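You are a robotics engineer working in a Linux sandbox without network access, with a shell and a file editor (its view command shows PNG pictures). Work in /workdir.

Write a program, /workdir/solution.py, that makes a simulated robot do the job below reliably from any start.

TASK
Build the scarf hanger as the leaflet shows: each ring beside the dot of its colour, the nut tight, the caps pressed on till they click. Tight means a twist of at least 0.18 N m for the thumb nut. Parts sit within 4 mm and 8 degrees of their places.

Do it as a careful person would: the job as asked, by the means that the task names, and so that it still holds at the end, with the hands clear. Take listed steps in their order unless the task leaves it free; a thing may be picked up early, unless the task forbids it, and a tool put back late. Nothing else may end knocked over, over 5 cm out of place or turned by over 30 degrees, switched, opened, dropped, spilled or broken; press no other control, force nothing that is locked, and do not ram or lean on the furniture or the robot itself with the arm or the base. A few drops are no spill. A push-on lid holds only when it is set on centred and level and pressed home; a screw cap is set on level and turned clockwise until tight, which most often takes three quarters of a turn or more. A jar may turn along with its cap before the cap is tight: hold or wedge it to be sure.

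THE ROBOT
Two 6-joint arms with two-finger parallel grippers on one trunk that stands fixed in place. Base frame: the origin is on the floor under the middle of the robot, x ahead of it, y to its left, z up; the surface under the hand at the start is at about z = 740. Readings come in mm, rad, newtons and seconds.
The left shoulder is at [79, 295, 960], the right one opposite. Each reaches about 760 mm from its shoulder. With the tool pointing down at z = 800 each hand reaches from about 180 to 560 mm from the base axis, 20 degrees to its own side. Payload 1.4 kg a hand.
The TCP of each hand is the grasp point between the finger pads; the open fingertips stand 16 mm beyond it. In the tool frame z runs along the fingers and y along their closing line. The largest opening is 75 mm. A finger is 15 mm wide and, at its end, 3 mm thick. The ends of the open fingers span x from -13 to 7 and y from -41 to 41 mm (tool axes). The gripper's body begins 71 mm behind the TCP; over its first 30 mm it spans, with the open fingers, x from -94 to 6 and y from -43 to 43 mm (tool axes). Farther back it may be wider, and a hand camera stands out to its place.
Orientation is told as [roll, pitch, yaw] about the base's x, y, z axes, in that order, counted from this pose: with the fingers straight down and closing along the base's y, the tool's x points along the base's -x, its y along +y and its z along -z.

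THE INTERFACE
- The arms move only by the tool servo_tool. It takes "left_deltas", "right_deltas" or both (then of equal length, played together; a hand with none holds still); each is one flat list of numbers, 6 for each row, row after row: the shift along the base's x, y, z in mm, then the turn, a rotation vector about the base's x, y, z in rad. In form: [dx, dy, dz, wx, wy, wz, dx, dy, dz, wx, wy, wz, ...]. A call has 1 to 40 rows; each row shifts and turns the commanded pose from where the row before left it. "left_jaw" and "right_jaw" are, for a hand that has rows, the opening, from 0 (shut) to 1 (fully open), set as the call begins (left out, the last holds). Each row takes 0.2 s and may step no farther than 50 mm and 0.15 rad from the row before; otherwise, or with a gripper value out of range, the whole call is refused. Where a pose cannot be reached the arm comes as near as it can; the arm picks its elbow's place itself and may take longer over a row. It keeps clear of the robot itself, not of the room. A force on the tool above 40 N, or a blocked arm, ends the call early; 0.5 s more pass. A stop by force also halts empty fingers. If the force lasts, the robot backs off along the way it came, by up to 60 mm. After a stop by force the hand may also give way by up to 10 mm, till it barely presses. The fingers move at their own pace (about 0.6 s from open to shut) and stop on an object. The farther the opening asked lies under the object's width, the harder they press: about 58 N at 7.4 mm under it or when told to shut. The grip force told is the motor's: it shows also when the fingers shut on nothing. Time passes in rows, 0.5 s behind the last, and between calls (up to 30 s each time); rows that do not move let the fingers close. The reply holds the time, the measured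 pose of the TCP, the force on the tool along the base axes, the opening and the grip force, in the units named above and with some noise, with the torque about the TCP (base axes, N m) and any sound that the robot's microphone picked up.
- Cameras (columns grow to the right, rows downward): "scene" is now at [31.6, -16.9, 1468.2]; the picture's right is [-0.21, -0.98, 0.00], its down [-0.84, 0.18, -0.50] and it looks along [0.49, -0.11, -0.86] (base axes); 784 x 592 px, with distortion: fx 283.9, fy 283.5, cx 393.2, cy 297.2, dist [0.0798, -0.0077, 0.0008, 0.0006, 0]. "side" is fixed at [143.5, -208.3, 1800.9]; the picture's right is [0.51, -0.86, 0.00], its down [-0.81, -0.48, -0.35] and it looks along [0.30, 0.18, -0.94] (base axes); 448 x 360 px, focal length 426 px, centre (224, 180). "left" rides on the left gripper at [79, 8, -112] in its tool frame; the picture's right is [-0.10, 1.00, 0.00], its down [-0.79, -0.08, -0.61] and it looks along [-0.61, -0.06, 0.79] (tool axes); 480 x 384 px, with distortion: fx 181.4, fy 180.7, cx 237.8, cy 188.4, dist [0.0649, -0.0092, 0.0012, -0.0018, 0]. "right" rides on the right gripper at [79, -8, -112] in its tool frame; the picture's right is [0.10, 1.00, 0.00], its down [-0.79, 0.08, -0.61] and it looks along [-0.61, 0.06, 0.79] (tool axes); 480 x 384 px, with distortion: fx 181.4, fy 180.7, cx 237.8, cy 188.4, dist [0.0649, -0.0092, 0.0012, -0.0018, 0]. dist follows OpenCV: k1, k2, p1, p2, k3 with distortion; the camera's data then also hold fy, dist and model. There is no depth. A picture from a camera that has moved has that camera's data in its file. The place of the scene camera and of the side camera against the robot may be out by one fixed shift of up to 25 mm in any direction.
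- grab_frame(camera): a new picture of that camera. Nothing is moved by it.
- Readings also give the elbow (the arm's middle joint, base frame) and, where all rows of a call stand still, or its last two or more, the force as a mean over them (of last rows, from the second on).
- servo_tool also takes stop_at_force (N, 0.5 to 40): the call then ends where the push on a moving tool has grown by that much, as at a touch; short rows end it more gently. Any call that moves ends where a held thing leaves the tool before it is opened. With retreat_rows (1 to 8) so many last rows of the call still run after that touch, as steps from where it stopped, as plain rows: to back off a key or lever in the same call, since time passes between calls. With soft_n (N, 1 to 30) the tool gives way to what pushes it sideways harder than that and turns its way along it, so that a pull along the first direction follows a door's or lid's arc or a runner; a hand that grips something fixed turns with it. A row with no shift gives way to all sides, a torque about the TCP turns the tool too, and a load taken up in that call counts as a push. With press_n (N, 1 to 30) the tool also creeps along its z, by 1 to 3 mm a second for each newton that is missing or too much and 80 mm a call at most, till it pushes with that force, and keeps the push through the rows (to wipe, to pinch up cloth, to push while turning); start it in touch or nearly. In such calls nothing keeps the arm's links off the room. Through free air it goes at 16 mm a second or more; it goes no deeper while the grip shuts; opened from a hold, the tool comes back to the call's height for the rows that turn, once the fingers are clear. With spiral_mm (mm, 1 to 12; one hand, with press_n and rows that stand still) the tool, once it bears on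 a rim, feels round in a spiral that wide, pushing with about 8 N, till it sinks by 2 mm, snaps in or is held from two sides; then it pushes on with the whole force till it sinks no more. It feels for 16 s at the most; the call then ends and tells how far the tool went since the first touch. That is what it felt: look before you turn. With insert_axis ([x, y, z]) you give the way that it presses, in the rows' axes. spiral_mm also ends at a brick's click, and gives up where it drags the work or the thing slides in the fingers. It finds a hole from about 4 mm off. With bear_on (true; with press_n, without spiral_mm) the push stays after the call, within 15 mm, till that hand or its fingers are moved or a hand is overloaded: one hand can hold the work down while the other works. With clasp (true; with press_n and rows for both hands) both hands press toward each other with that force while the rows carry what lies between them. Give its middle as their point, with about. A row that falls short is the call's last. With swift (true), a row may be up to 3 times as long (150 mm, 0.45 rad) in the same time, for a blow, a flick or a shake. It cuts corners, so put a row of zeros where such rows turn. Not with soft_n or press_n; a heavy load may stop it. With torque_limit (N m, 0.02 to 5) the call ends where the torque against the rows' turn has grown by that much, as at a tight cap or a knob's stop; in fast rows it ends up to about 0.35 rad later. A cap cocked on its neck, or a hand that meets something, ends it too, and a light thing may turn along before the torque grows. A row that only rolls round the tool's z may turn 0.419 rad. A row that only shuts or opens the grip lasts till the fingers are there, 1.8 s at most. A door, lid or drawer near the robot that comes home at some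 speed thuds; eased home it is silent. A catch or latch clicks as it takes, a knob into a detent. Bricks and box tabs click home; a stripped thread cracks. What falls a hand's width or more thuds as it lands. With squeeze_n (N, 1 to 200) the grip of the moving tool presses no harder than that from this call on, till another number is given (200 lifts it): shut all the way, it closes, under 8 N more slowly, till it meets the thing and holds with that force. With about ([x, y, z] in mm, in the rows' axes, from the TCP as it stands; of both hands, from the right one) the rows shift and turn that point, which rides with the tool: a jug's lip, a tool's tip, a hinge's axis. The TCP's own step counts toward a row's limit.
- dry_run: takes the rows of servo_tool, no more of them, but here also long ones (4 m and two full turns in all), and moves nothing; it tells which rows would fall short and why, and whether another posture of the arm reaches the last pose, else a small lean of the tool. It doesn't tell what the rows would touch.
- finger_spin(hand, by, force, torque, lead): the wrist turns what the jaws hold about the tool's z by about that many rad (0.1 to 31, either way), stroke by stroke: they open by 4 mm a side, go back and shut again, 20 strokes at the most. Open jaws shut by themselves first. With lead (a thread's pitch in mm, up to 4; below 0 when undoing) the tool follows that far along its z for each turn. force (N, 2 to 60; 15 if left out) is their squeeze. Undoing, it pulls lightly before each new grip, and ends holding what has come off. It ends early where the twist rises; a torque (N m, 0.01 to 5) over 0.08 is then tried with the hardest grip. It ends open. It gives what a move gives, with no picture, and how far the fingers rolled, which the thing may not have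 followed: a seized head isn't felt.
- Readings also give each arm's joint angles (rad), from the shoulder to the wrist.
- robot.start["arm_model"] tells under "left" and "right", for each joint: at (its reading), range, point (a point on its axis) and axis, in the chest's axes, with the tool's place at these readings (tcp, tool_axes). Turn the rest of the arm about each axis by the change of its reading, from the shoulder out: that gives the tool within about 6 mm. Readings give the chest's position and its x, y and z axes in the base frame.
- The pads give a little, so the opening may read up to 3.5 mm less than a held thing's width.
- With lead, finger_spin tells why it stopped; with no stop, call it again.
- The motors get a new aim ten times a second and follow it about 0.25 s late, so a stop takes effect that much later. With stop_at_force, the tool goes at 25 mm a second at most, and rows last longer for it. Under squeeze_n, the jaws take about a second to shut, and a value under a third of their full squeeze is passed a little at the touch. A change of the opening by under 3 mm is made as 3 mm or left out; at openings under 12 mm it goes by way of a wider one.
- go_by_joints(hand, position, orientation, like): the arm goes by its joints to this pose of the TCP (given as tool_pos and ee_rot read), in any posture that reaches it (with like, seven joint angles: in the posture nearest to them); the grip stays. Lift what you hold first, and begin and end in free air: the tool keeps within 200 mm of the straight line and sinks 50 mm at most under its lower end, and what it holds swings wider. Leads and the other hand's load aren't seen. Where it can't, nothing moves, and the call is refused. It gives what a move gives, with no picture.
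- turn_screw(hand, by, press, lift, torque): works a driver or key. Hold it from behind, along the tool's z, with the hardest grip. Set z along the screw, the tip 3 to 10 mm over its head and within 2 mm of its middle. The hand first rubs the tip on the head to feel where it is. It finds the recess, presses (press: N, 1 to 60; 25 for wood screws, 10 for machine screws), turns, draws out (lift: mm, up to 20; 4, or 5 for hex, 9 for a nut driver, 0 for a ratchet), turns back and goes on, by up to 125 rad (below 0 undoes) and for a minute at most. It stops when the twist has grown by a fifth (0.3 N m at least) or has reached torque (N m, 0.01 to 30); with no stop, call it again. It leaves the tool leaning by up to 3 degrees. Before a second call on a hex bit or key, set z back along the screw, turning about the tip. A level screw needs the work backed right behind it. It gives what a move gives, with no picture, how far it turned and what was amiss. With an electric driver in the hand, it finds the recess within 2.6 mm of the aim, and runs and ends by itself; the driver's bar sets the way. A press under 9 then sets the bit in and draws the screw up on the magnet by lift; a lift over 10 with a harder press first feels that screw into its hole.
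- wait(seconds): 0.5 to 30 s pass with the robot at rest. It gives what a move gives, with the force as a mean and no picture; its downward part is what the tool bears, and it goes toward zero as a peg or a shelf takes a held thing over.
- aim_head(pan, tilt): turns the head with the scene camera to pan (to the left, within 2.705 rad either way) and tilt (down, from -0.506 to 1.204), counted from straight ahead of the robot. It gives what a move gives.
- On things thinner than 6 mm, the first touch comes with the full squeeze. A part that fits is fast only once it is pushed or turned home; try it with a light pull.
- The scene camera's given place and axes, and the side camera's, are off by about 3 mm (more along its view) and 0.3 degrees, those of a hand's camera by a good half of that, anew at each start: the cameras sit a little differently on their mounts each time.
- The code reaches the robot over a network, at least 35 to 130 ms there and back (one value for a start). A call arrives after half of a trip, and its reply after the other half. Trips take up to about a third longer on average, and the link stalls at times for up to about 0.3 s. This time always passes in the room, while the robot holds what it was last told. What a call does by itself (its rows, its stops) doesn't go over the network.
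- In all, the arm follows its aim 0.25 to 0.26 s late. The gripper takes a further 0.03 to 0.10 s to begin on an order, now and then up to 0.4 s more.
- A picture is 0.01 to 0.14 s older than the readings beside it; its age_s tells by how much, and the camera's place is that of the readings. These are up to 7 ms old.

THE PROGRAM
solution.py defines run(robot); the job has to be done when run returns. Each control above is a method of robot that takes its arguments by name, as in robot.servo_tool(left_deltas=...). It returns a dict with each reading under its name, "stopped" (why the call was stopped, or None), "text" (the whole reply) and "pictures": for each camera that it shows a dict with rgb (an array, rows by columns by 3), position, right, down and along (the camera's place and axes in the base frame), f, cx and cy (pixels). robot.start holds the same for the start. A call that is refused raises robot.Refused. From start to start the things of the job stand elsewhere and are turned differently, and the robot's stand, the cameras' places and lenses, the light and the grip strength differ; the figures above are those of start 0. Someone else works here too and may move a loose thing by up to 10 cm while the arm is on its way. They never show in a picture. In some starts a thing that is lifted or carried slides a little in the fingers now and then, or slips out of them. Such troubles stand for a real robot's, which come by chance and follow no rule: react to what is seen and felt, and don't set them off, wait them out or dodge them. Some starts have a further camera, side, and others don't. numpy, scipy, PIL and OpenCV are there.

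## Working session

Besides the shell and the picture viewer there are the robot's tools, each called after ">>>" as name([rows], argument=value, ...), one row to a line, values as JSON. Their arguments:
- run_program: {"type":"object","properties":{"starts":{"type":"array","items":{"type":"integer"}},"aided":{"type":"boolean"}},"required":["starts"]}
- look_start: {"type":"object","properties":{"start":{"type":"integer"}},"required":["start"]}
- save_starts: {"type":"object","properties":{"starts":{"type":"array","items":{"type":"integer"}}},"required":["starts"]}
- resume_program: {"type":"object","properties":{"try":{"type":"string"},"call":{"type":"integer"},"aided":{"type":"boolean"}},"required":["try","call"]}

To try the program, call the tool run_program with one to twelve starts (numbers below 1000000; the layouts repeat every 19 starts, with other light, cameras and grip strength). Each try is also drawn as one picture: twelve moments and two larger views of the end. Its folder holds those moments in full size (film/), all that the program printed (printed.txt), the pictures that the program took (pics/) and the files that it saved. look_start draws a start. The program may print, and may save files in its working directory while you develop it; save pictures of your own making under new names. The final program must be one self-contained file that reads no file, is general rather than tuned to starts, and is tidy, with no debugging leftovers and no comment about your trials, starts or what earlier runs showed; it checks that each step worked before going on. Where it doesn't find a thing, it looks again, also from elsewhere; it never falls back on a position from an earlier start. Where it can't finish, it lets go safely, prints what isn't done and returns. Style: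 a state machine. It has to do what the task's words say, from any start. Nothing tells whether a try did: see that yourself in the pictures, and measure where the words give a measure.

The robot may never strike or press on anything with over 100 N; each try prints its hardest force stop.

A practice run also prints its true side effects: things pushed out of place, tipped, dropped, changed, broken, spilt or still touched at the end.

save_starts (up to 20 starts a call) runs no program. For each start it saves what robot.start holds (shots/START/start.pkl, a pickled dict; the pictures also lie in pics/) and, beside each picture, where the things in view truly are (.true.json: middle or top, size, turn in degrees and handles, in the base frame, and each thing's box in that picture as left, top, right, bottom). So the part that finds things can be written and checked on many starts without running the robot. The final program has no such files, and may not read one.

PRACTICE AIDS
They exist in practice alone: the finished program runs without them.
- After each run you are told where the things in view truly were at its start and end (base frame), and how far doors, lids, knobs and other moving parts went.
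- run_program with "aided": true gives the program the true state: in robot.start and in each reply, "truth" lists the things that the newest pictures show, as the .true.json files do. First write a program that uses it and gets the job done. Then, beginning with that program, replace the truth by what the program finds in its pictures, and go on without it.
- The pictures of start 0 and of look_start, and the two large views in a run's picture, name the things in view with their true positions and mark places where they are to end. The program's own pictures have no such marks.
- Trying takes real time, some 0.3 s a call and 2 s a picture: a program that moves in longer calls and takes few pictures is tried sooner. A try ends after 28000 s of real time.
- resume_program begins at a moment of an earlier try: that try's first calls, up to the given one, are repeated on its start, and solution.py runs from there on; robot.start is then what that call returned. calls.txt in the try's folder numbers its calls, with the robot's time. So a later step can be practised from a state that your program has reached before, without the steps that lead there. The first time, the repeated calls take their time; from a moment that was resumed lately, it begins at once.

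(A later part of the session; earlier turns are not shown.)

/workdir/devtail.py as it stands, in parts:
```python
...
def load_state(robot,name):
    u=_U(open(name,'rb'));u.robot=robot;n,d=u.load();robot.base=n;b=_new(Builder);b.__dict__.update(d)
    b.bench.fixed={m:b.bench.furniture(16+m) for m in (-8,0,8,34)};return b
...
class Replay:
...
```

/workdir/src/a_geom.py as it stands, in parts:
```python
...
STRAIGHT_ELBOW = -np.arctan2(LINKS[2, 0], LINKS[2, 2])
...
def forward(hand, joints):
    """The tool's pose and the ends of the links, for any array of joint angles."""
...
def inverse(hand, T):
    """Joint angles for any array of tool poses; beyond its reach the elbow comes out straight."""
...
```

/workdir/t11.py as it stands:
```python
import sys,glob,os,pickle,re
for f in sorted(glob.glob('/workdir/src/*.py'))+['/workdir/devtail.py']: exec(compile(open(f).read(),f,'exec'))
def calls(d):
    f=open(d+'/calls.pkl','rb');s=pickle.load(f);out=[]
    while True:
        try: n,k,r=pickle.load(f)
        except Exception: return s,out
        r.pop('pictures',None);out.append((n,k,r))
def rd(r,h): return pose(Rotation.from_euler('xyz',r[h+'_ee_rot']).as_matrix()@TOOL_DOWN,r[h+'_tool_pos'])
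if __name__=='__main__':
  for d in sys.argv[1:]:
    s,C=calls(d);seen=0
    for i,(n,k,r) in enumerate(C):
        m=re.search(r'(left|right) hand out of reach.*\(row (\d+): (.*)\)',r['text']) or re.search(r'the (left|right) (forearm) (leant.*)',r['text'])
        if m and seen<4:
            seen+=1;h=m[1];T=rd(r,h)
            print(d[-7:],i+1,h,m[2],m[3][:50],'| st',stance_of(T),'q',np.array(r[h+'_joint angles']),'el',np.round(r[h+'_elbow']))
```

```bash
cd /workdir; for d in runs/029_start*; do echo -n "${d: -2}: "; grep -E "^(stroke|twist|SEATED thumb|Trying to turn)" $d/printed.txt | awk '/^stroke/{split($0,a,"]"); split(a[2],b," "); printf "S%s ", b[1]} /^twist/{split($0,a,"]"); split(a[2],b," "); printf "%s ", b[1]} /^SEATED/{n=split($0,a,"["); split(a[n],b," "); printf "<%s> ", b[3]} /^Trying/{printf "!! "}' | sed 's/0\././g'; echo; done
```

```text
40: <5.93> S.04 S.08 S.05 S.03 S.04 S.02 S.03 S.03 S-.01 S.01 .05 .12 .13 .20 .20 .13 .12 .13 .16 .15 .19 .20 .17 .19 S.22 .13 .29 .41 S.44 <2.56> 
41: <9.09> S.01 S.07 S.06 S.08 S.03 !! S.01 S.06 S.06 S.02 S.03 S-.06 .08 .13 .09 .13 .09 .12 .12 .10 .14 .15 .15 .18 .17 .20 S.23 !! S.00 .13 .30 .38 S.43 <2.59> 
43: <6.54> S.03 S-.04 S.03 S.04 S.01 S.05 S.04 S-.01 S.01 S.05 S-.01 .07 .09 .14 .16 .19 .21 .33 .31 .38 S.41 <1.42> 
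44: <6.66> S.06 S.02 S.03 S.06 S.01 S-.01 S.01 S.03 S.04 S.03 S.07 S.01 S.03 S.02 !! S.03 S.03 S.06 S.03 S.10 S.04 S.04 S.04 S.05 S.03 S.04 S.02 S-.03 S-.03 !! S.00 .05 .09 .10 .17 .19 .23 .25 .13 .11 .14 .12 .14 .13 .11 S.16 S.00 .15 .25 .20 .21 .19 .28 .20 .25 .29 .30 .35 .29 .30 .20 S.25 .17 .18 .16 .16 -.03 .15 .18 .36 .45 S.50 <2.84> 
45: <6.46> S.02 S.03 S.00 S.03 S.05 S.05 S.05 S.05 S.02 S.08 S-.04 .14 .17 .24 .23 .32 .28 .36 S.40 <1.39> 
47: <7.5> S.02 S.02 S.02 S.05 S.00 S.01 S-.01 S-.01 S.02 S.09 S.02 .07 .06 .16 .16 .19 .08 .14 .14 .13 .15 .15 .20 .17 .19 S.21 .16 .22 .24 .24 .25 .30 .31 .27 .31 .35 .37 S.39 <2.03> 
48: <5.3> S.05 S.05 S.05 S.05 S.04 S.08 S.04 S.02 S.05 S.09 S.02 .04 .04 .12 .12 .15 .23 .21 .29 .33 .33 .40 S.45 <1.89> 
49: <5.37> S.01 S.04 S.02 S.03 S.02 S.05 S-.02 S.06 S.05 S.07 S.02 .12 .12 .20 .24 .25 .30 .32 .36 S.40 <.61> 
51: <6.92> S.03 S.02 S.02 S.05 S.04 S.05 S-.01 S.02 S.00 S.09 S-.06 .08 .05 .06 .11 .12 .08 .14 .12 .12 .15 .15 .12 .14 .12 S.15 .17 .21 .29 .27 .33 .32 .32 .38 S.40 <.89> 
53: 
54: <5.91> S.01 !! S.06 S.04 S.04 S.02 S-.02 !! S.03 S.05 S.02 S-.01 !! S.00 .04 .10 .17 .22 .25 .33 .32 .33 .32 .24 -.01 -.02 .10 .20 S.25 -.02 .11 .18 .28 .39 S.44 <2.07> 
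55: <7.14> S.04 !! S.02 !! S.00 S.00 S.01 S.05 S.03 S.05 S.05 S-.01 .11 .13 .21 .23 .28 .30 .31 .40 S.43 <1.38> 
```

```bash
cd /workdir; python3 - <<'E'
from t11 import *
for st,h,ns in ((49,'right',(763,765,766,767,775,777,778)),(40,'right',(443,445,447,449,459)),(51,'left',(90,92,95))):
    s,C=calls('runs/029_start%d'%st);m=s['arm_model'][h];print(st,np.round(m['point'],1).tolist(),m['range'][3])
    for n in ns:
        r=C[n-1][2]
        if h+'_ee_rot' not in r: continue
        T=rd(r,h);q=inverse(h,T);print(n,np.array(r[h+'_joint angles']),q-[0,0,STRAIGHT_ELBOW,0,0,0],np.array(r[h+'_elbow'])-forward(h,q)[1][1])
    b=load_state(Replay('runs/029_start%d/calls.pkl'%st),sorted(glob.glob('runs/029_start%d/s[0-9][0-9][0-9].pkl'%st))[0]);print([a.calibration.values[:12]*np.r_[[1000]*6,1,1,1,[1000]*3] for a in b.arms if a.hand==h])
E
```

```text
49 [[60.0, -300.0, -40.9], [77.0, -310.5, 0.0], [77.0, -310.5, 0.0], [96.5, -322.4, 263.0], [309.0, -453.2, 300.2], [343.1, -474.2, 226.6], [309.6, -454.0, 190.9]] [0.03491, 3.05433]
763 [-0.07  1.24  0.    0.64  1.3   1.61 -0.66] [-0.07  1.24  0.4  -0.27 -0.04  0.66] [-0.41  0.14  0.58]
765 [-0.08  1.37  0.    0.43  1.38  1.61 -0.73] [-0.08  1.37  0.19 -0.2  -0.04  0.73] [ 0.19  0.04 -0.23]
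766 [-0.08  1.33  0.    0.56  1.3   1.61 -0.73] [-0.08  1.33  0.31 -0.27 -0.04  0.73] [-0.34 -0.17 -0.  ]
767 [-0.08  1.39  0.    0.44  1.35  1.61 -0.73] [-0.08  1.39  0.19 -0.22 -0.04  0.74] [ 0.07  0.26 -0.06]
775 [-0.09  1.39  0.    0.45  1.35  1.61 -0.74] [-0.08  1.39  0.2  -0.22 -0.04  0.74] [-0.67 -0.2   0.66]
777 [-0.09  1.43  0.    0.29  1.45  1.61 -0.74] [-0.08  1.42  0.08 -0.14 -0.04  0.74] [ 0.   -0.35 -2.61]
778 [ 0.04  0.57  0.    1.96  0.67  1.61 -0.09] [ 0.04  0.57  1.72 -0.91 -0.03  0.09] [-0.13 -0.35  0.25]
[array([0., 0., 0., 0., 0., 0., 0., 0., 0., 0., 0., 0.])]
40 [[60.0, -300.0, -40.9], [79.6, -303.8, 0.0], [79.6, -303.8, 0.0], [112.6, -310.1, 261.9], [358.7, -357.7, 233.8], [397.3, -365.1, 159.7], [358.4, -357.9, 124.5]] [0.03491, 3.05433]
443 [0.73 1.29 0.   0.56 1.25 1.55 1.32] [ 0.73  1.29  0.32 -0.31  0.02 -1.33] [ 0.38 -0.34 -0.33]
445 [0.73 1.37 0.   0.43 1.31 1.55 1.19] [ 0.73  1.37  0.18 -0.26  0.03 -1.18] [0.   0.05 1.24]
447 [0.73 1.39 0.   0.36 1.34 1.55 1.19] [ 0.73  1.38  0.14 -0.24  0.03 -1.18] [ 0.69  0.74 -1.76]
449 [0.74 1.43 0.   0.29 1.37 1.55 1.19] [ 0.74  1.42  0.06 -0.2   0.02 -1.19] [-0.22  0.26 -1.93]
459 [0.73 1.49 0.   0.23 1.4  1.55 1.19] [ 0.73  1.46  0.04 -0.2   0.02 -1.19] [ 0.17  0.78 -8.02]
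[array([   6.93,   -9.78,    5.92,   31.13,  -17.86, -107.33,   19.29,   -0.15,    1.48,    3.09,    1.59,   -3.49])]
51 [[60.0, 300.0, -40.9], [78.6, 292.8, 0.0], [78.6, 292.8, 0.0], [165.3, 259.2, 247.1], [400.3, 168.2, 236.2], [437.8, 153.7, 162.5], [401.2, 168.0, 126.9]] [0.03491, 3.05433]
90 [-0.21  0.78  0.    1.52  0.88  1.18 -1.81] [ 0.21  0.78  1.28 -0.69 -0.39 -1.81] [-0.33 -0.36 -0.23]
95 [ 0.72  1.35  0.    0.39  0.86  1.54 -0.15] [-0.72  1.35  0.15 -0.71 -0.03 -0.15] [0.39 0.01 0.13]
[array([  7.37, -10.05,   0.42,  64.7 , -19.98,  -3.51,  12.13,  -1.68,  -0.3 ,   3.93,   5.67,   3.92])]
```

```bash
cd /workdir && ls && wc -l src/*.py && cat src/a_geom.py src/b_view.py
```

```text
bak
build.py
col2.py
colours.py
dev.py
devtail.py
ds.py
dump.py
ed.py
exp1.py
exp_base.py
exp_cal.py
fing.py
fit2.py
fit3.py
fit4.py
fitbar.py
kin.py
mont.py
montage.py
o001_bar.jpg
o002_bar.jpg
o003_bar.jpg
o004_bar.jpg
o005_bar.jpg
o006_bar.jpg
o007_bar.jpg
o008_bar.jpg
o009_bar.jpg
o010_bar.jpg
o011_bar.jpg
off.py
pics
rp.py
runs
shots
shp0.py
shp1.py
shp2.py
sm.sh
solution.py
src
start0
t1.py
t10.py
t11.py
t12.py
t13.py
t14.py
t15.py
t16.py
t17.py
t18.py
t19.py
t2.py
t20.py
t21.py
t22.py
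t23.py
t24.py
t25.py
t26.py
t3.py
t30.py
t31.py
t32.py
t33.py
t34.py
t4.py
t5.py
t6.py
t7.py
t7h.py
t8.py
t9.py
t_back.py
t_back2.py
t_cal.py
t_cal2.py
t_fric.py
t_layouts.py
t_search.py
t_site.py
t_survey.py
tmp
x1.py
x2.py
x3.py
x4.py
x5.py
x6.py
x7.py
xa.py
xd.py
  188 src/a_geom.py
  179 src/b_view.py
  247 src/c_things.py
  219 src/d_arm.py
  205 src/e_bench.py
   70 src/f_survey.py
  270 src/g_plan.py
  556 src/h_job.py
 1934 total
"""Builds the five-ring scarf hanger. Lengths are in mm, angles in rad, poses are 4 x 4 matrices."""
import contextlib
import copy
import enum
import functools
import itertools
import re

import cv2
import numpy as np
from scipy.ndimage import map_coordinates
from scipy.optimize import least_squares, linear_sum_assignment
from scipy.spatial.transform import Rotation

TABLE = 740.0
HANDS = ("left", "right")
UP = np.array([0.0, 0.0, 1.0])
TOOL_DOWN = np.diag([-1.0, 1.0, -1.0])


class Trouble(Exception):
    """A step went wrong in a way that another attempt may mend."""


# ---------------------------------------------------------------- geometry

def turn(axis, angle):
    """Rotation matrices about axis 0, 1 or 2."""
    angle = np.asarray(angle, float)
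    i, j = (axis + 1) % 3, (axis + 2) % 3
    R = np.zeros(angle.shape + (3, 3))
    R[..., axis, axis] = 1
    R[..., i, i] = R[..., j, j] = np.cos(angle)
    R[..., j, i] = np.sin(angle)
    R[..., i, j] = -np.sin(angle)
    return R


def pose(R, p):
    p = np.asarray(p, float)
    T = np.zeros(np.broadcast_shapes(R.shape[:-2], p.shape[:-1]) + (4, 4))
    T[..., :3, :3], T[..., :3, 3], T[..., 3, 3] = R, p, 1
    return T


def flat(x, y, yaw=0.0, z=TABLE):
    """The pose of a thing that lies level."""
    return pose(turn(2, yaw), np.stack(np.broadcast_arrays(x, y, z), -1))


def yaw_of(T):
    return np.arctan2(T[..., 1, 0], T[..., 0, 0])


def levelled(T, z=TABLE):
    return flat(T[0, 3], T[1, 3], yaw_of(T), z)


def raised(T, height):
    T = T.copy()
    T[..., 2, 3] += height
    return T


def carry(T, points):
    """Points of T's frame in the outer frame."""
    return np.asarray(points, float) @ np.swapaxes(T[..., :3, :3], -1, -2) + T[..., None, :3, 3]


def nudged(T, step):
    """T shifted by step[:3] and turned about its own origin by step[3:], in the outer frame's axes."""
    step = np.asarray(step, float)
    return pose(Rotation.from_rotvec(step[..., 3:6]).as_matrix() @ T[..., :3, :3], T[..., :3, 3] + step[..., :3])


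def gap(A, B):
    """The step that nudges B onto A."""
    spin = Rotation.from_matrix(A[..., :3, :3] @ np.swapaxes(B[..., :3, :3], -1, -2)).as_rotvec()
    return np.concatenate([A[..., :3, 3] - B[..., :3, 3], spin], -1)


def wrapped(angle):
    return (angle + np.pi) % (2 * np.pi) - np.pi


inv = np.linalg.inv
norm = np.linalg.norm


# ---------------------------------------------------------------- kinematics

ARM_BASE = {"left": np.array([60.0, 300.0, 960.0]), "right": np.array([60.0, -300.0, 960.0])}
LINKS = np.array([[20, 0, 0], [0, 0, 264], [245, 0, 60], [0, 0, -74], [0, 0, 0], [-44, 0, -166.3]])
JOINT_AXES = (2, 1, 1, 1, 0, 2)
STRAIGHT_ELBOW = -np.arctan2(LINKS[2, 0], LINKS[2, 2])
JOINT_LOW = np.array([-2.0, -1.0, -1.5, -3.0, -1.4, -1.95])
JOINT_HIGH = np.array([2.0, 1.9, 1.38, -0.12, 1.4, 1.95])


def forward(hand, joints):
    """The tool's pose and the ends of the links, for any array of joint angles."""
    R, p, ends = np.eye(3), ARM_BASE[hand], []
    for i, axis in enumerate(JOINT_AXES):
        R = R @ turn(axis, joints[..., i])
        p = p + R @ LINKS[i]
        ends.append(p)
    return pose(R @ TOOL_DOWN, p), np.stack(ends, -2)


def inverse(hand, T):
    """Joint angles for any array of tool poses; beyond its reach the elbow comes out straight."""
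    wrist = T[..., :3, 3] + T[..., :3, :3] @ LINKS[5] - ARM_BASE[hand]
    swing = np.arctan2(wrist[..., 1], wrist[..., 0])
    M = turn(2, -swing) @ T[..., :3, :3] @ TOOL_DOWN
    pitch = np.arctan2(M[..., 0, 2], M[..., 2, 2])
    out = np.hypot(wrist[..., 0], wrist[..., 1]) - LINKS[0, 0] - LINKS[3, 2] * np.sin(pitch)
    up = wrist[..., 2] - LINKS[3, 2] * np.cos(pitch)
    upper, fore, span = norm(LINKS[1]), norm(LINKS[2]), np.hypot(out, up)
    shoulder = np.arctan2(out, up) - np.arccos(np.clip((upper**2 + span**2 - fore**2) / (2 * upper * span), -1, 1))
    elbow = np.arccos(np.clip((span**2 - upper**2 - fore**2) / (2 * upper * fore), -1, 1))
    elbow = elbow + STRAIGHT_ELBOW
    return np.stack([swing, shoulder, elbow, pitch - shoulder - elbow,
                     np.arcsin(np.clip(-M[..., 1, 2], -1, 1)), np.arctan2(M[..., 1, 0], M[..., 1, 1])], -1)


def joint_room(joints):
    """How far the joints are from their nearest limit, or the arm from the end of its reach."""
    reach = 0.8 * np.maximum(joints[..., 2] - STRAIGHT_ELBOW, 0) ** 2 - 0.05
    return np.minimum(np.minimum(joints - JOINT_LOW, JOINT_HIGH - joints).min(-1), reach)


def body_room(hand, points):
    """How far each set of a hand's points keeps from the robot's deck and from the foot of its arm."""
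    deck = np.max([points[..., 0] - 178, np.abs(points[..., 1]) - 498, points[..., 2] - 883], 0)
    return np.minimum(deck, norm(points[..., :2] - ARM_BASE[hand][:2], axis=-1) - 78).min(-1)


# A stance is (x, y, height, yaw, pitch): where the fingertips are, how high above the table they end,
# and how the hand is turned about the vertical and leans about its closing line, which stays level.
TIP = np.array([0.5, 0.0, 13.0])


def tool_at(stance):
    x, y, height, yaw, pitch = np.moveaxis(np.asarray(stance, float), -1, 0)
    R = turn(2, yaw) @ turn(1, -pitch) @ TOOL_DOWN
    z = TABLE + height + 3.0 * np.cos(pitch) + 4.5 * np.abs(np.sin(pitch))
    return pose(R, np.stack([x, y, z], -1) - R @ TIP)


def stance_of(tool):
    yaw = np.arctan2(-tool[0, 1], tool[1, 1])
    lean = turn(2, -yaw) @ tool[:3, 2]
    stance = np.r_[carry(tool, [TIP])[0, :2], 0, yaw, np.arctan2(lean[0], -lean[2])]
    stance[2] = tool[2, 3] - tool_at(stance)[2, 3]
    return stance


def at_height(stance, height):
    stance = np.array(stance, float)
    stance[..., 2] = height
    return stance


# The hand's shape in the tool's frame; a finger's y counts from its pad.
FINGER = np.array([[-3, 0, 15.5], [4, 0, 15.5], [-3, 3, 15.5], [4, 3, 15.5], [-10, 0, 7], [6, 0, 7], [-10, 4.5, 7],
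                   [6, 4.5, 7], [-24, 7, -9], [6, 7, -9], [-42, 18, -30], [8, 18, -30], [-60, 0, -50],
                   [9, 27, -56], [-90, 27, -66]])
BODY = np.array([(x, y * half, z) for z, half, xs in ((-70, 45, (-95, -44, 9)), (-100, 38, (-92, -44, 4)),
                                                      (-130, 34, (-78, -44, -10)), (-160, 36, (-80, -44, -8)))
                 for x in xs for y in (-1, 0, 1)])
CAMERA_BOX = np.array([(x, y, z) for x, z in ((60, -110), (97, -97), (112, -117), (80, -145)) for y in (-26, 0, 26)])
PALM = np.vstack([BODY, CAMERA_BOX])
FINGER_EDGE = np.array([[-25.6, 37.72, -8.92], [-19.6, 37.41, -1.92], [-13.6, 37.3, 5.08], [-8.6, 37.37, 11.08],
                        [-3.6, 37.81, 17.08], [4.46, 38.8, 18.12], [5.4, 40.91, 14.26], [5.4, 41.97, 8.07],
                        [5.4, 43.07, 1.89], [5.4, 44.15, -4.3]])
FINGER_EDGE_NORMALS = np.array([[0, -1, 0]] * 5 + [[0.8, 0, 0.6]] + [[0, 0.9, 0.4]] * 4)
MIRROR = np.array([1, -1, 1])
WIDE_OPEN = 75.0


# The far end of the forearm, the wrist, and its motor that sticks out, from the middle of the wrist.
WRIST = np.array([(92, y, z) for y, z in ((-30, 0), (30, 0), (-20, -24), (20, -24), (0, 30))]
                 + [(x, y, z) for x, z in ((45, -30), (0, 0), (30, 74)) for y in (-40, 0, 40)])


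def fingers(width):
    finger = FINGER + (0, width / 2, 0)
    return np.array([finger, finger * MIRROR])


# ---------------------------------------------------------------- pictures

class View:
    """A picture with its lens and the best known pose of its camera."""

    def __init__(self, picture):
        self.rgb = np.asarray(picture["rgb"], np.float32)
        u, _, v = np.linalg.svd(np.array([picture["right"], picture["down"], picture["along"]], float).T)
        self.pose = pose(u @ v, picture["position"])
        self.focal = np.array([picture["f"], picture.get("fy", picture["f"])])
        self.centre = np.array([picture["cx"], picture["cy"]])
        self.dist = np.array(picture.get("dist", np.zeros(5)), float)
        self.hidden = np.zeros(self.rgb.shape[:2], np.uint8)

    def within(self, frame):
        """The same view in another frame."""
        view = copy.copy(self)
        view.pose = inv(frame) @ self.pose
        return view

    def project(self, points):
        c = (np.asarray(points, float) - self.pose[:3, 3]) @ self.pose[:3, :3]
        depth = np.maximum(c[..., 2], np.maximum(0.45 * np.hypot(c[..., 0], c[..., 1]), 1e-6))
        x, y = c[..., 0] / depth, c[..., 1] / depth
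        k1, k2, p1, p2 = self.dist[:4]
        r = x * x + y * y
        g = 1 + k1 * r + k2 * r * r
        bent = [x * g + 2 * p1 * x * y + p2 * (r + 2 * x * x), y * g + p1 * (r + 2 * y * y) + 2 * p2 * x * y]
        return np.stack(bent, -1) * self.focal + self.centre

    def shows(self, pixels, border=3):
        """Which pixels lie in the picture and are not hidden."""
        rows, cols = self.hidden.shape
        u, v = np.round(pixels[..., 0]).astype(int), np.round(pixels[..., 1]).astype(int)
        inside = (u >= border) & (u < cols - border) & (v >= border) & (v < rows - border)
        return inside & (self.hidden[v.clip(0, rows - 1), u.clip(0, cols - 1)] == 0)

    def hide(self, points, margin=2):
        """Marks what lies behind the convex hull of these points."""
        sight = points - self.pose[:3, 3]
        points = points[sight @ self.pose[:3, 2] > 0.2 * norm(sight, axis=1)]
        if len(points):
            hull = cv2.convexHull(np.round(self.project(points)).astype(np.int32))
            cv2.fillConvexPoly(self.hidden, hull, 1)
            cv2.polylines(self.hidden, [hull], True, 1, 2 * margin + 1)

    def balance(self, table_points):
        """Scales the colours so that the bare table at these points comes out as (1, 1, 1), and gives
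        overexposed wood its hue back."""
        pixels = self.project(table_points)
        pixels = pixels[self.shows(pixels)]
        colours = 1 + (self.colours(pixels) if len(pixels) > 30 else self.rgb[self.hidden == 0][::17])
        usual = np.median(colours, 0)
        for _ in range(3):
            apart = np.abs(np.log(colours / usual)).max(1)
            usual = np.median(colours[apart <= max(0.25, np.quantile(apart, 0.2))], 0)
        raw, self.rgb = self.rgb, self.rgb / usual.astype(np.float32)
        r, g, b = np.moveaxis(self.rgb, -1, 0)
        np.maximum(g, b / np.exp(WOOD[1]), out=g, where=(raw[..., 1] > 248) & (raw[..., 2] < 230))
        np.maximum(r, g * np.exp(WOOD[0]), out=r, where=(raw[..., 0] > 248) & (b < 0.92 * g))

    def colours(self, pixels):
        at = [pixels[..., 1], pixels[..., 0]]
        return np.stack([map_coordinates(self.rgb[..., k], at, order=1, mode="nearest") for k in range(3)], -1)


# An outline has one row for each sample of an edge: its place (x, y), its outward normal (2), the
# wall that stands on it (foot z, top z, rounding at the foot, rounding at the top) and the tint (3)
# that grows from the outside to the inside, or ANY_TINT where any change of colour will do.
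ANY_TINT = np.zeros(3)


def contrast(change, tints):
    """How much a change of colour, from the outside to the inside, looks like an edge."""
    return np.where(np.any(tints, -1), (change * tints).sum(-1), 0.6 * norm(change, axis=-1))


def line(a, b, count, wall, tint=ANY_TINT):
    """Samples along a straight edge that has the thing on its left."""
    a, b = np.array(a, float), np.array(b, float)
    along = (b - a) / norm(b - a)
    places = a + (b - a) * ((np.arange(count) + 0.5) / count)[:, None]
    return np.c_[places, np.tile(np.r_[along[1], -along[0], wall, tint], (count, 1))]


def arc(centre, radius, count, wall, tint=ANY_TINT, span=(0, 360), hollow=False):
    """Samples along a round edge; a hollow one has the thing on its outside."""
    angles = np.radians(span[0] + (span[1] - span[0]) * (np.arange(count) + 0.5) / count)
    out = np.c_[np.cos(angles), np.sin(angles)]
    return np.c_[centre + radius * out, -out if hollow else out, np.tile(np.r_[wall, tint], (count, 1))]


def mark(z):
    """The wall of a flat mark or of a sharp rim."""
    return z, z, 0, 0


def silhouette(outline, T, eye):
    """The points of an outline that bound the thing as seen from eye, and their outward normals."""
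    local_eye = carry(inv(T), [eye])[0]
    out = np.c_[outline[:, 2:4], np.zeros(len(outline))]
    foot, top, foot_round, top_round = outline[:, 4:8].T
    points = np.c_[outline[:, :2], top]
    normals = np.cross(np.cross(UP, out), local_eye - points)
    normals /= norm(normals, axis=1, keepdims=True)
    far = normals[:, 2] > 0
    points[:, 2] = np.where(far, top - top_round, foot + foot_round)
    points += np.where(far, top_round, foot_round)[:, None] * (normals - out)
    return carry(T, points), normals @ T[:3, :3].T


def find_edges(view, points, normals, tints, reach):
    """Seeks each edge within reach pixels across its expected place. Gives which were in view, how far
    off each was found, how strong it was, and the pixels that it shifts for each mm of the point."""
    pixels = view.project(points)
    slopes = np.stack([view.project(points + 0.1 * axis) - pixels for axis in np.eye(3)], -1) / 0.1
    along = np.einsum("nij,nj->ni", slopes, np.cross(normals, points - view.pose[:3, 3]))
    along /= norm(along, axis=1, keepdims=True) + 1e-9
    across = along[:, ::-1] * [1, -1]
    across *= np.sign(np.einsum("ni,nij,nj->n", across, slopes, normals))[:, None]
    half = 2 if reach < 4 else 4
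    steps = 0.5 * np.arange(-int(2 * reach) - half - 1, int(2 * reach) + half + 2)
    grid = pixels[:, None, None] + across[:, None, None] * steps[:, None, None]
    grid = grid + along[:, None, None] * np.array([[-0.9], [0], [0.9]])
    profile = cv2.GaussianBlur(view.colours(grid).mean(2), (5, 1), 1.0, borderType=cv2.BORDER_REPLICATE)
    drop, steps = contrast(profile[:, :-2 * half] - profile[:, 2 * half:], tints[:, None]), steps[half:-half]
    best = np.argmax(drop[:, 1:-1] * np.exp(-0.5 * (steps[1:-1] / reach) ** 2), 1) + 1
    before, peak, after = (drop[np.arange(len(best)), best + k] for k in (-1, 0, 1))
    offsets = steps[best] + 0.25 * np.clip((before - after) / np.minimum(before - 2 * peak + after, -1e-9), -2, 2)
    strength = np.where((peak >= before) & (peak >= after), peak, 0)
    return view.shows(pixels), offsets, strength, np.einsum("ni,nij->nj", across, slopes)


class Fit:
    """An outline fitted to the edges in a picture, from an expected pose with the given spread.

    The seventh unknown is the swelling of the outline by blur, in pixels."""
    EDGE_NOISE, SWELL, FAINT = 0.35, 0.25, 0.03

    def __init__(self, view, outline, expected, spread, reaches=(6, 4, 2.5, 1.5, 1.5), begin=None):
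        self.pose, self.swell = expected if begin is None else begin, 0.0
        prior = np.diag(np.r_[spread, self.SWELL] ** -2.0)
        for reach in reaches:
            points, normals = silhouette(outline, self.pose, view.pose[:3, 3])
            self.seen, offsets, strength, slopes = find_edges(view, points, normals, outline[:, 8:], reach)
            found = self.seen & (strength > self.FAINT)
            J = np.c_[slopes, np.cross(points - self.pose[:3, 3], slopes), np.ones(len(points))]
            pull = prior @ np.r_[gap(expected, self.pose), 0]
            noise, step = max(self.EDGE_NOISE, reach / 5), np.r_[np.zeros(6), self.swell]
            for scale in (3, 1.5, 1, 1, 1):
                weights = found / ((scale * noise) ** 2 + (offsets - J @ step) ** 2)
                self.information = (J.T * weights) @ J
                step = np.linalg.solve(self.information + prior, J.T @ (weights * offsets) + pull)
            self.pose, self.swell = nudged(self.pose, step), step[6]
        self.misses = offsets - J @ step
        self.agree = found & (np.abs(self.misses) < 0.8)
        self.count = int(self.agree.sum())
        self.share = self.count / max(self.seen.sum(), 1)
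        self.score = np.minimum(strength[self.agree] / 0.2, 1).sum() - np.sum((gap(self.pose, expected) / spread) ** 2) / 2


def best_fit(view, outline, expected, spread, tries=6):
    """The best of the fits that begin at the likeliest of many poses, as edges lead only from near by."""
    eye = view.pose[:3, 3]
    points, normals = silhouette(outline, expected, eye)
    across = 1.7 * normals * norm(points - eye, axis=1, keepdims=True) / view.focal[0]
    steps = 1.3 * np.random.default_rng(0).normal(size=(200000 // len(outline), 6))
    moves = nudged(expected, steps * spread) @ inv(expected)
    smooth, sides = cv2.GaussianBlur(view.rgb, (0, 0), 0.7), []
    for side in (-1, 1):
        pixels = view.project(carry(moves, points + side * across))
        u, v = np.moveaxis(np.round(pixels).astype(int) * view.shows(pixels)[..., None], -1, 0)
        sides.append(np.where(u[..., None] > 0, smooth[v, u], np.nan))
    scores = np.nansum(np.clip(contrast(sides[0] - sides[1], outline[:, 8:]) / 0.2, -0.3, 1), 1) - (steps ** 2).sum(1) / 2
    begins = [expected, *(moves[np.argsort(-scores)[:3 * tries:3]] @ expected)]
    return max((Fit(view, outline, expected, spread, (3, 2, 1.5, 1.5), begin) for begin in begins),
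               key=lambda fit: fit.score)
```

```bash
cd /workdir && cat src/c_things.py
```

```text
# ---------------------------------------------------------------- the things

# The bar's frame: x along it, y toward the hook. A part's frame stands under its hole.
BAR_TOP, TAB_FOOT, PEG_TOP, STUD_TOP = 11.0, 7.4, 19.1, 30.6
PEG_XS, PEG_Y, STUD_Y = (-156.0, -78.0, 0.0, 78.0, 156.0), -25.3, 18.25
DOT_SHIFT, DOT_Y, DOT_RADIUS = 19.5, -24.35, 7.3
RING_MIDDLE, RING_OUT, RING_IN = np.array([0.0, -43.5]), 28.9, 23.6
BOW_MIDDLE, BOW_OUT, BOW_IN = np.array([0.0, 68.0]), 28.6, 20.8
NECK_MIDDLE = np.array([11.8, 46.0])
DISC_TOP = 9.0
LEAFLET_WIDTH, LEAFLET_HEIGHT, LEAFLET_DEPTH, LEAFLET_LEAN = 420.0, 305.0, 115.0, 0.227
TABLE_SIZE = np.array([395.0, 934.0])

DARKER, LIGHTER = -np.ones(3) / 3, np.ones(3) / 3
# A hue is log(red / green) and log(blue / green), against the table.
COLOURS = {"pink": (0.36, 0.21), "orange": (0.43, -0.51), "green": (-0.42, -0.35), "blue": (-0.33, 0.47),
           "purple": (0.25, 0.58)}
WOOD, BROWN, BRASS = (0.12, -0.21), (0.35, -0.24), (0.19, -0.87)


def tint_of(hue, ground=(0, 0)):
    """The weights that are blind to a hue in light and shade alike, and fall with the ground's colour."""
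    tint = np.linalg.pinv(np.exp([[hue[0], 0, hue[1]], [ground[0], 0, ground[1]]])) @ [0, -1]
    return tint / norm(tint)


def disc_points(centre, radius, count=16):
    return arc(centre, radius, count, mark(0))[:, :2]


def box_points(x0, x1, y0, y1):
    return np.array([[x0, y0], [x1, y0], [x1, y1], [x0, y1]], float)


class Kind:
    """What is known of a kind of thing: its rim, the marks on it, the convex pieces that it covers,
    and its colour as (hue, how much lighter than its surroundings)."""

    def __init__(self, name, height, rim, marks, pieces, hue=None, light=0.0, is_round=False):
        self.name, self.height, self.rim, self.pieces = name, height, np.vstack(rim), pieces
        self.outline = np.vstack([self.rim] + marks)
        self.hue, self.light, self.is_round = hue, light, is_round
        self.middle = np.r_[(self.rim[:, :2].min(0) + self.rim[:, :2].max(0)) / 2, 0]


def hole(radius, z):
    return arc((0, 0), radius, 24, mark(z), hollow=True)


def make_ring(colour):
    rim = [arc(RING_MIDDLE, RING_OUT, 44, (0, 11, 3.5, 1.2), span=(120, 420)),
           arc(RING_MIDDLE, RING_IN, 36, (9, 11, 2.3, 2.3), span=(120, 420), hollow=True),
           line((9.2, -13), (9.2, 9), 8, mark(11)), line((8, 10.1), (-8, 10.1), 6, mark(11)),
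           line((-9.2, 9), (-9.2, -13), 8, mark(11))]
    pieces = [disc_points(RING_MIDDLE, RING_OUT), box_points(-9, 9, -16, 10)]
    return Kind(colour + " ring", 11.0, rim, [hole(3.2, 11)], pieces, COLOURS[colour])


def make_hook():
    wall, tab = (0, 11, 2.8, 1.5), (TAB_FOOT, 11, 0, 0)
    rim = [arc(BOW_MIDDLE, BOW_OUT, 44, wall, DARKER, (-25, 185)),
           arc(BOW_MIDDLE, BOW_IN, 32, wall, DARKER, (-25, 185), hollow=True),
           line((8.9, 38.1), (19.9, 48.1), 6, wall, DARKER), line((14.7, 53.9), (3.7, 43.9), 6, wall, DARKER),
           line((9, -9), (9, 27), 12, tab), line((-8, -10.2), (8, -10.2), 6, tab), line((-9, 27), (-9, -9), 12, tab)]
    pieces = [disc_points(BOW_MIDDLE, BOW_OUT), box_points(-9, 9, -10, 44)]
    return Kind("hook", 11.0, rim, [hole(3.2, 11)], pieces, light=-0.7)


def make_bar():
    top, wood = mark(BAR_TOP), (0.5, 0.3, -0.1)
    stretches = ((-190, -168), (-144, -90), (-66, -12), (12, 66), (90, 144), (168, 190))
    rim = [line((a, -37.5), (b, -37.5), (b - a) // 6, top, wood) for a, b in stretches]
    rim += [line((200, -29), (200, -14), 5, top, wood), line((-200, -14), (-200, -29), 5, top, wood),
            line((188, -2.4), (37, 34.6), 24, top, wood), line((-37, 34.6), (-188, -2.4), 24, top, wood),
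            line((21, 37.5), (12, 37.5), 2, top, wood), line((-12, 37.5), (-21, 37.5), 2, top, wood)]
    marks = []
    for x, mouth, end in [(x, -37.5, -13.75) for x in PEG_XS] + [(0, 37.5, 5.0)]:
        s = np.sign(end - mouth)
        marks += [line((x - 9.7 * s, mouth + 2 * s), (x - 9.7 * s, end - 2 * s), 5, top, LIGHTER),
                  line((x - 7.7 * s, end), (x + 7.7 * s, end), 4, top, LIGHTER),
                  line((x + 9.7 * s, end - 2 * s), (x + 9.7 * s, mouth + 2 * s), 5, top, LIGHTER)]
    body = np.array([[-200, -37.5], [200, -37.5], [200, -5.4], [25, 37.5], [-25, 37.5], [-200, -5.4]])
    return Kind("bar", BAR_TOP, rim, marks, [body], WOOD)


def make_leaflet_face():
    w, h = LEAFLET_WIDTH / 2, LEAFLET_HEIGHT
    return np.vstack([line((-w, 0), (w, 0), 30, mark(0), LIGHTER), line((w, 0), (w, h), 16, mark(0), LIGHTER),
                      line((w, h), (-w, h), 16, mark(0), LIGHTER), line((-w, h), (-w, 0), 16, mark(0), LIGHTER)])


BAR, HOOK = make_bar(), make_hook()
RINGS = {colour: make_ring(colour) for colour in COLOURS}
DISC = Kind("clamp disc", DISC_TOP, [arc((0, 0), 18.0, 40, (0, DISC_TOP, 1.7, 3.0))], [hole(3.1, DISC_TOP)],
            [disc_points((0, 0), 18)], BROWN, is_round=True)
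NUT = Kind("thumb nut", 12.6, [arc((0, 0), 13.5, 40, (2.1, 12.6, 1.6, 0.1))],
           [arc((0, 0), 13.5, 40, mark(12.6)), hole(2.8, 12.6)], [disc_points((0, 0), 14)], BRASS, is_round=True)
CAP = Kind("cap", 13.5, [arc((0, 0), 8.6, 32, (10.0, 13.5, 0.4, 4.5))], [arc((0, 0), 8.4, 32, (0, 13.5, 0.6, 4.5))],
           [disc_points((0, 0), 8.6)], light=0.3, is_round=True)
LEAFLET_FACE = make_leaflet_face()
LEAFLET_UPRIGHT = pose(turn(0, np.pi / 2 - LEAFLET_LEAN), (0, 0, 0))


def hide_thing(view, kind, T, margin=3):
    for piece in kind.pieces:
        view.hide(carry(T, np.vstack([np.c_[piece, np.full(len(piece), z)] for z in (0, kind.height)])), margin)


def dot_outline(peg, colour):
    return arc((PEG_XS[peg] + DOT_SHIFT, DOT_Y), DOT_RADIUS, 20, mark(BAR_TOP), tint_of(COLOURS[colour], WOOD))


# ---------------------------------------------------------------- finding things

def log_colours(rgb):
    """Hue as log(red / green) and log(blue / green), and log lightness."""
    r, g, b = np.moveaxis(np.log(np.maximum(rgb, 0) + 0.03), -1, 0)
    return np.stack([r - g, b - g], -1), np.log(np.maximum(rgb.mean(-1), 0) + 0.03)


def hue_likeness(hues, wanted):
    ratio = (hues[..., 0] + 1j * hues[..., 1]) / complex(*wanted)
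    return np.clip(np.abs(ratio) / 0.7, 0, 1) * np.exp(-(np.angle(ratio) / 0.4) ** 2)


class TopView:
    """A part of the table, as a view shows it, redrawn from straight above."""
    STEP = 2.0

    def __init__(self, view, low, high, height=8.0):
        self.low = np.array(low, float)
        x, y = (np.arange(a, b, self.STEP) for a, b in zip(low, high))
        self.places = np.stack(np.meshgrid(x, y, [TABLE + height], indexing="ij"), -1)[:, :, 0]
        pixels = view.project(self.places).astype(np.float32)
        self.valid = view.shows(pixels, border=1)
        smooth = cv2.GaussianBlur(view.rgb, (0, 0), 0.6)
        self.hues, self.light = log_colours(cv2.remap(smooth, pixels[..., 0], pixels[..., 1], cv2.INTER_LINEAR))
        levels = np.clip(np.where(self.valid, self.light, 0) * 60 + 128, 0, 255).astype(np.uint8)
        self.contrast = self.light - (cv2.medianBlur(levels, 25) - 128.0) / 60

    def shows(self, place, radius=14):
        cells = np.round((disc_points(place, radius) - self.low) / self.STEP).astype(int)
        return bool((cells >= 0).all() and (cells < self.valid.shape).all() and self.valid[tuple(cells.T)].all())

    def likeness(self, kind):
        if kind.hue is not None:
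            return hue_likeness(self.hues, kind.hue)
        grey = np.exp(-(norm(self.hues - (-0.04, 0.06), axis=-1) / 0.2) ** 4)
        return np.clip(self.contrast / kind.light, 0, 1) * grey

    def matches(self, kind, count=1, yaws=None):
        """The level poses at which the kind's rim fits best, with their scores."""
        like = np.where(self.valid, self.likeness(kind), np.nan)
        distance = cv2.distanceTransform((~(like > 0.3)).astype(np.uint8), cv2.DIST_L2, 3)
        seeds = distance < np.where(self.valid, 3, 8 if kind.is_round else 25) / self.STEP
        stride = 1 + int(np.sqrt(seeds.sum() / (6000 if kind.is_round else 1500)))
        seeds = np.argwhere(seeds[::stride, ::stride]) * stride
        if yaws is None:
            yaws = np.zeros(1) if kind.is_round else np.radians(np.arange(0, 360, 5))
        rim = kind.rim[::3]
        probes = np.array([rim[:, :2] - 2.8 * rim[:, 2:4], rim[:, :2] + 6.0 * rim[:, 2:4]])
        like = np.pad(like, 110, constant_values=np.nan)
        scores = np.zeros((len(seeds), len(yaws)))
        for k, yaw in enumerate(yaws):
            cells = seeds[:, None, None] + np.round(probes @ turn(2, yaw)[:2, :2].T / self.STEP).astype(int) + 110
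            values = like[cells[..., 0], cells[..., 1]]
            shown = np.maximum(np.isfinite(values).sum(-1), [0.75 * len(rim), 1])
            scores[:, k] = (np.nansum(values, -1) / shown) @ [1, -1]
        found = []
        while len(found) < count and scores.size and scores.max() > 0:
            i, k = np.unravel_index(scores.argmax(), scores.shape)
            found.append((scores[i, k], flat(*(self.low + seeds[i] * self.STEP), yaws[k])))
            scores[norm(seeds - seeds[i], axis=1) * self.STEP < 15] = 0
        return found


def seek_bar(view, outline, expected, spread):
    """Fits the bar where it may lie too far from the expected pose for its edges to lead there."""
    like = hue_likeness(log_colours(cv2.GaussianBlur(view.rgb, (0, 0), 1.0))[0], BAR.hue)
    dots = np.vstack([arc((x + DOT_SHIFT, DOT_Y), DOT_RADIUS, 4, mark(BAR_TOP), hollow=True) for x in PEG_XS])
    rim, chance = np.vstack([BAR.rim[::2], dots]), np.random.default_rng(0)
    steps = chance.normal(size=(4000, 6))
    for width in (14, 11, 8, 6, 5, 4, 3):
        poses, sides = nudged(expected, steps * spread), []
        for side in (-width, np.where(np.arange(len(rim)) < len(rim) - len(dots), width, 4)[:, None]):
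            pixels = view.project(carry(poses, np.c_[rim[:, :2] + side * rim[:, 2:4], rim[:, 5]]))
            shown = view.shows(pixels)
            u, v = np.moveaxis(np.round(pixels).astype(int) * shown[..., None], -1, 0)
            sides.append((like[v, u] * shown).sum(1) / (shown.sum(1) + 3))
        best = steps[np.argsort(sides[1] - sides[0] + 0.002 * (steps ** 2).sum(1))[:60]]
        steps = np.r_[best, chance.multivariate_normal(best.mean(0), 1.6 * np.cov(best.T), 1500)]
    begin = nudged(expected, best[:10].mean(0) * spread)
    fits = [Fit(view, outline, expected, 2 * spread, (5, 4, 3, 2.5, 1.5, 1.5), begin @ flat(x, 0, 0, 0))
            for x in (0, -8, 8, -16, 16)]
    return max(fits, key=lambda fit: fit.count)


def lying_spread(kind, shift=10.0, height=1.0, tilt=0.005):
    return np.array([shift, shift, height, tilt, tilt, 1e-3 if kind.is_round else shift / 40])


def find_leaflet(view, low, high):
    """The pose of the middle of the leaflet's foot, with y pointing behind it."""
    light = log_colours(cv2.GaussianBlur(view.rgb, (0, 0), 1.0))[1]
    rim = LEAFLET_FACE[::2]
    probes = [carry(LEAFLET_UPRIGHT, np.c_[rim[:, :2] + k * rim[:, 2:4], np.zeros(len(rim))]) for k in (-6, 7)]
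    x, y, yaw = np.meshgrid(np.arange(low[0], high[0], 8), np.arange(low[1], high[1], 8),
                            np.radians(np.arange(-116, -63, 2)))
    poses = flat(x.ravel(), y.ravel(), yaw.ravel())
    scores = []
    for some in np.array_split(poses, 20):
        inside, outside = (np.round(view.project(carry(some, p))).astype(int) for p in probes)
        inside, outside = (light[p[..., 1].clip(0, light.shape[0] - 1), p[..., 0].clip(0, light.shape[1] - 1)]
                           for p in (inside, outside))
        scores.append((np.clip(inside - outside, -0.25, 0.25) + np.clip(inside, -0.5, 0.3)).mean(1))
    best = poses[np.concatenate(scores).argmax()]
    fit = Fit(view, LEAFLET_FACE, best @ LEAFLET_UPRIGHT, [20, 20, 2, 0.02, 0.02, 0.1])
    return levelled(fit.pose @ inv(LEAFLET_UPRIGHT)) if fit.share > 0.4 else None


def find_table(view, bar):
    """The corners of the table's top: the rectangle of its size round the bar that has most of its colour."""
    top = TopView(view, bar[:2, 3] - (380, 750), bar[:2, 3] + (200, 750), height=0)
    x, y = top.places[:, 0, 0], top.places[0, :, 1]
    colours = np.dstack([top.hues / 0.1, top.light / 0.6])

    def foreign(strips):
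        return np.minimum(norm(np.median(strips, 0), axis=-1) ** 2, 1)

    beside_bar = np.abs(np.abs(y - bar[1, 3]) - 280) < 80
    front = x[np.argmax(np.cumsum(foreign(colours[x < bar[0, 3]].swapaxes(0, 1)[beside_bar]) - 0.7))]
    across = foreign(colours[(x > front + 15) & (x < front + 200)])
    right = y[np.argmin(np.convolve(across, np.ones(int(TABLE_SIZE[1] / top.STEP)), "valid"))]
    return np.array([front, right]), (front, right) + TABLE_SIZE


def read_dots(view, bar):
    """The colour of the dot beside each peg."""
    hues = []
    for x in PEG_XS:
        patch = np.c_[disc_points((x + DOT_SHIFT, DOT_Y), 2.5), np.full(16, BAR_TOP)]
        hues.append(np.median(log_colours(view.colours(view.project(carry(bar, patch))))[0], 0))
    likeness = np.array([hue_likeness(np.array(hues), hue) for hue in COLOURS.values()]).T
    pegs, colours = linear_sum_assignment(likeness, maximize=True)
    return [list(COLOURS)[k] for k in colours] if np.sum(likeness[pegs, colours] > 0.15) >= 4 else None
```

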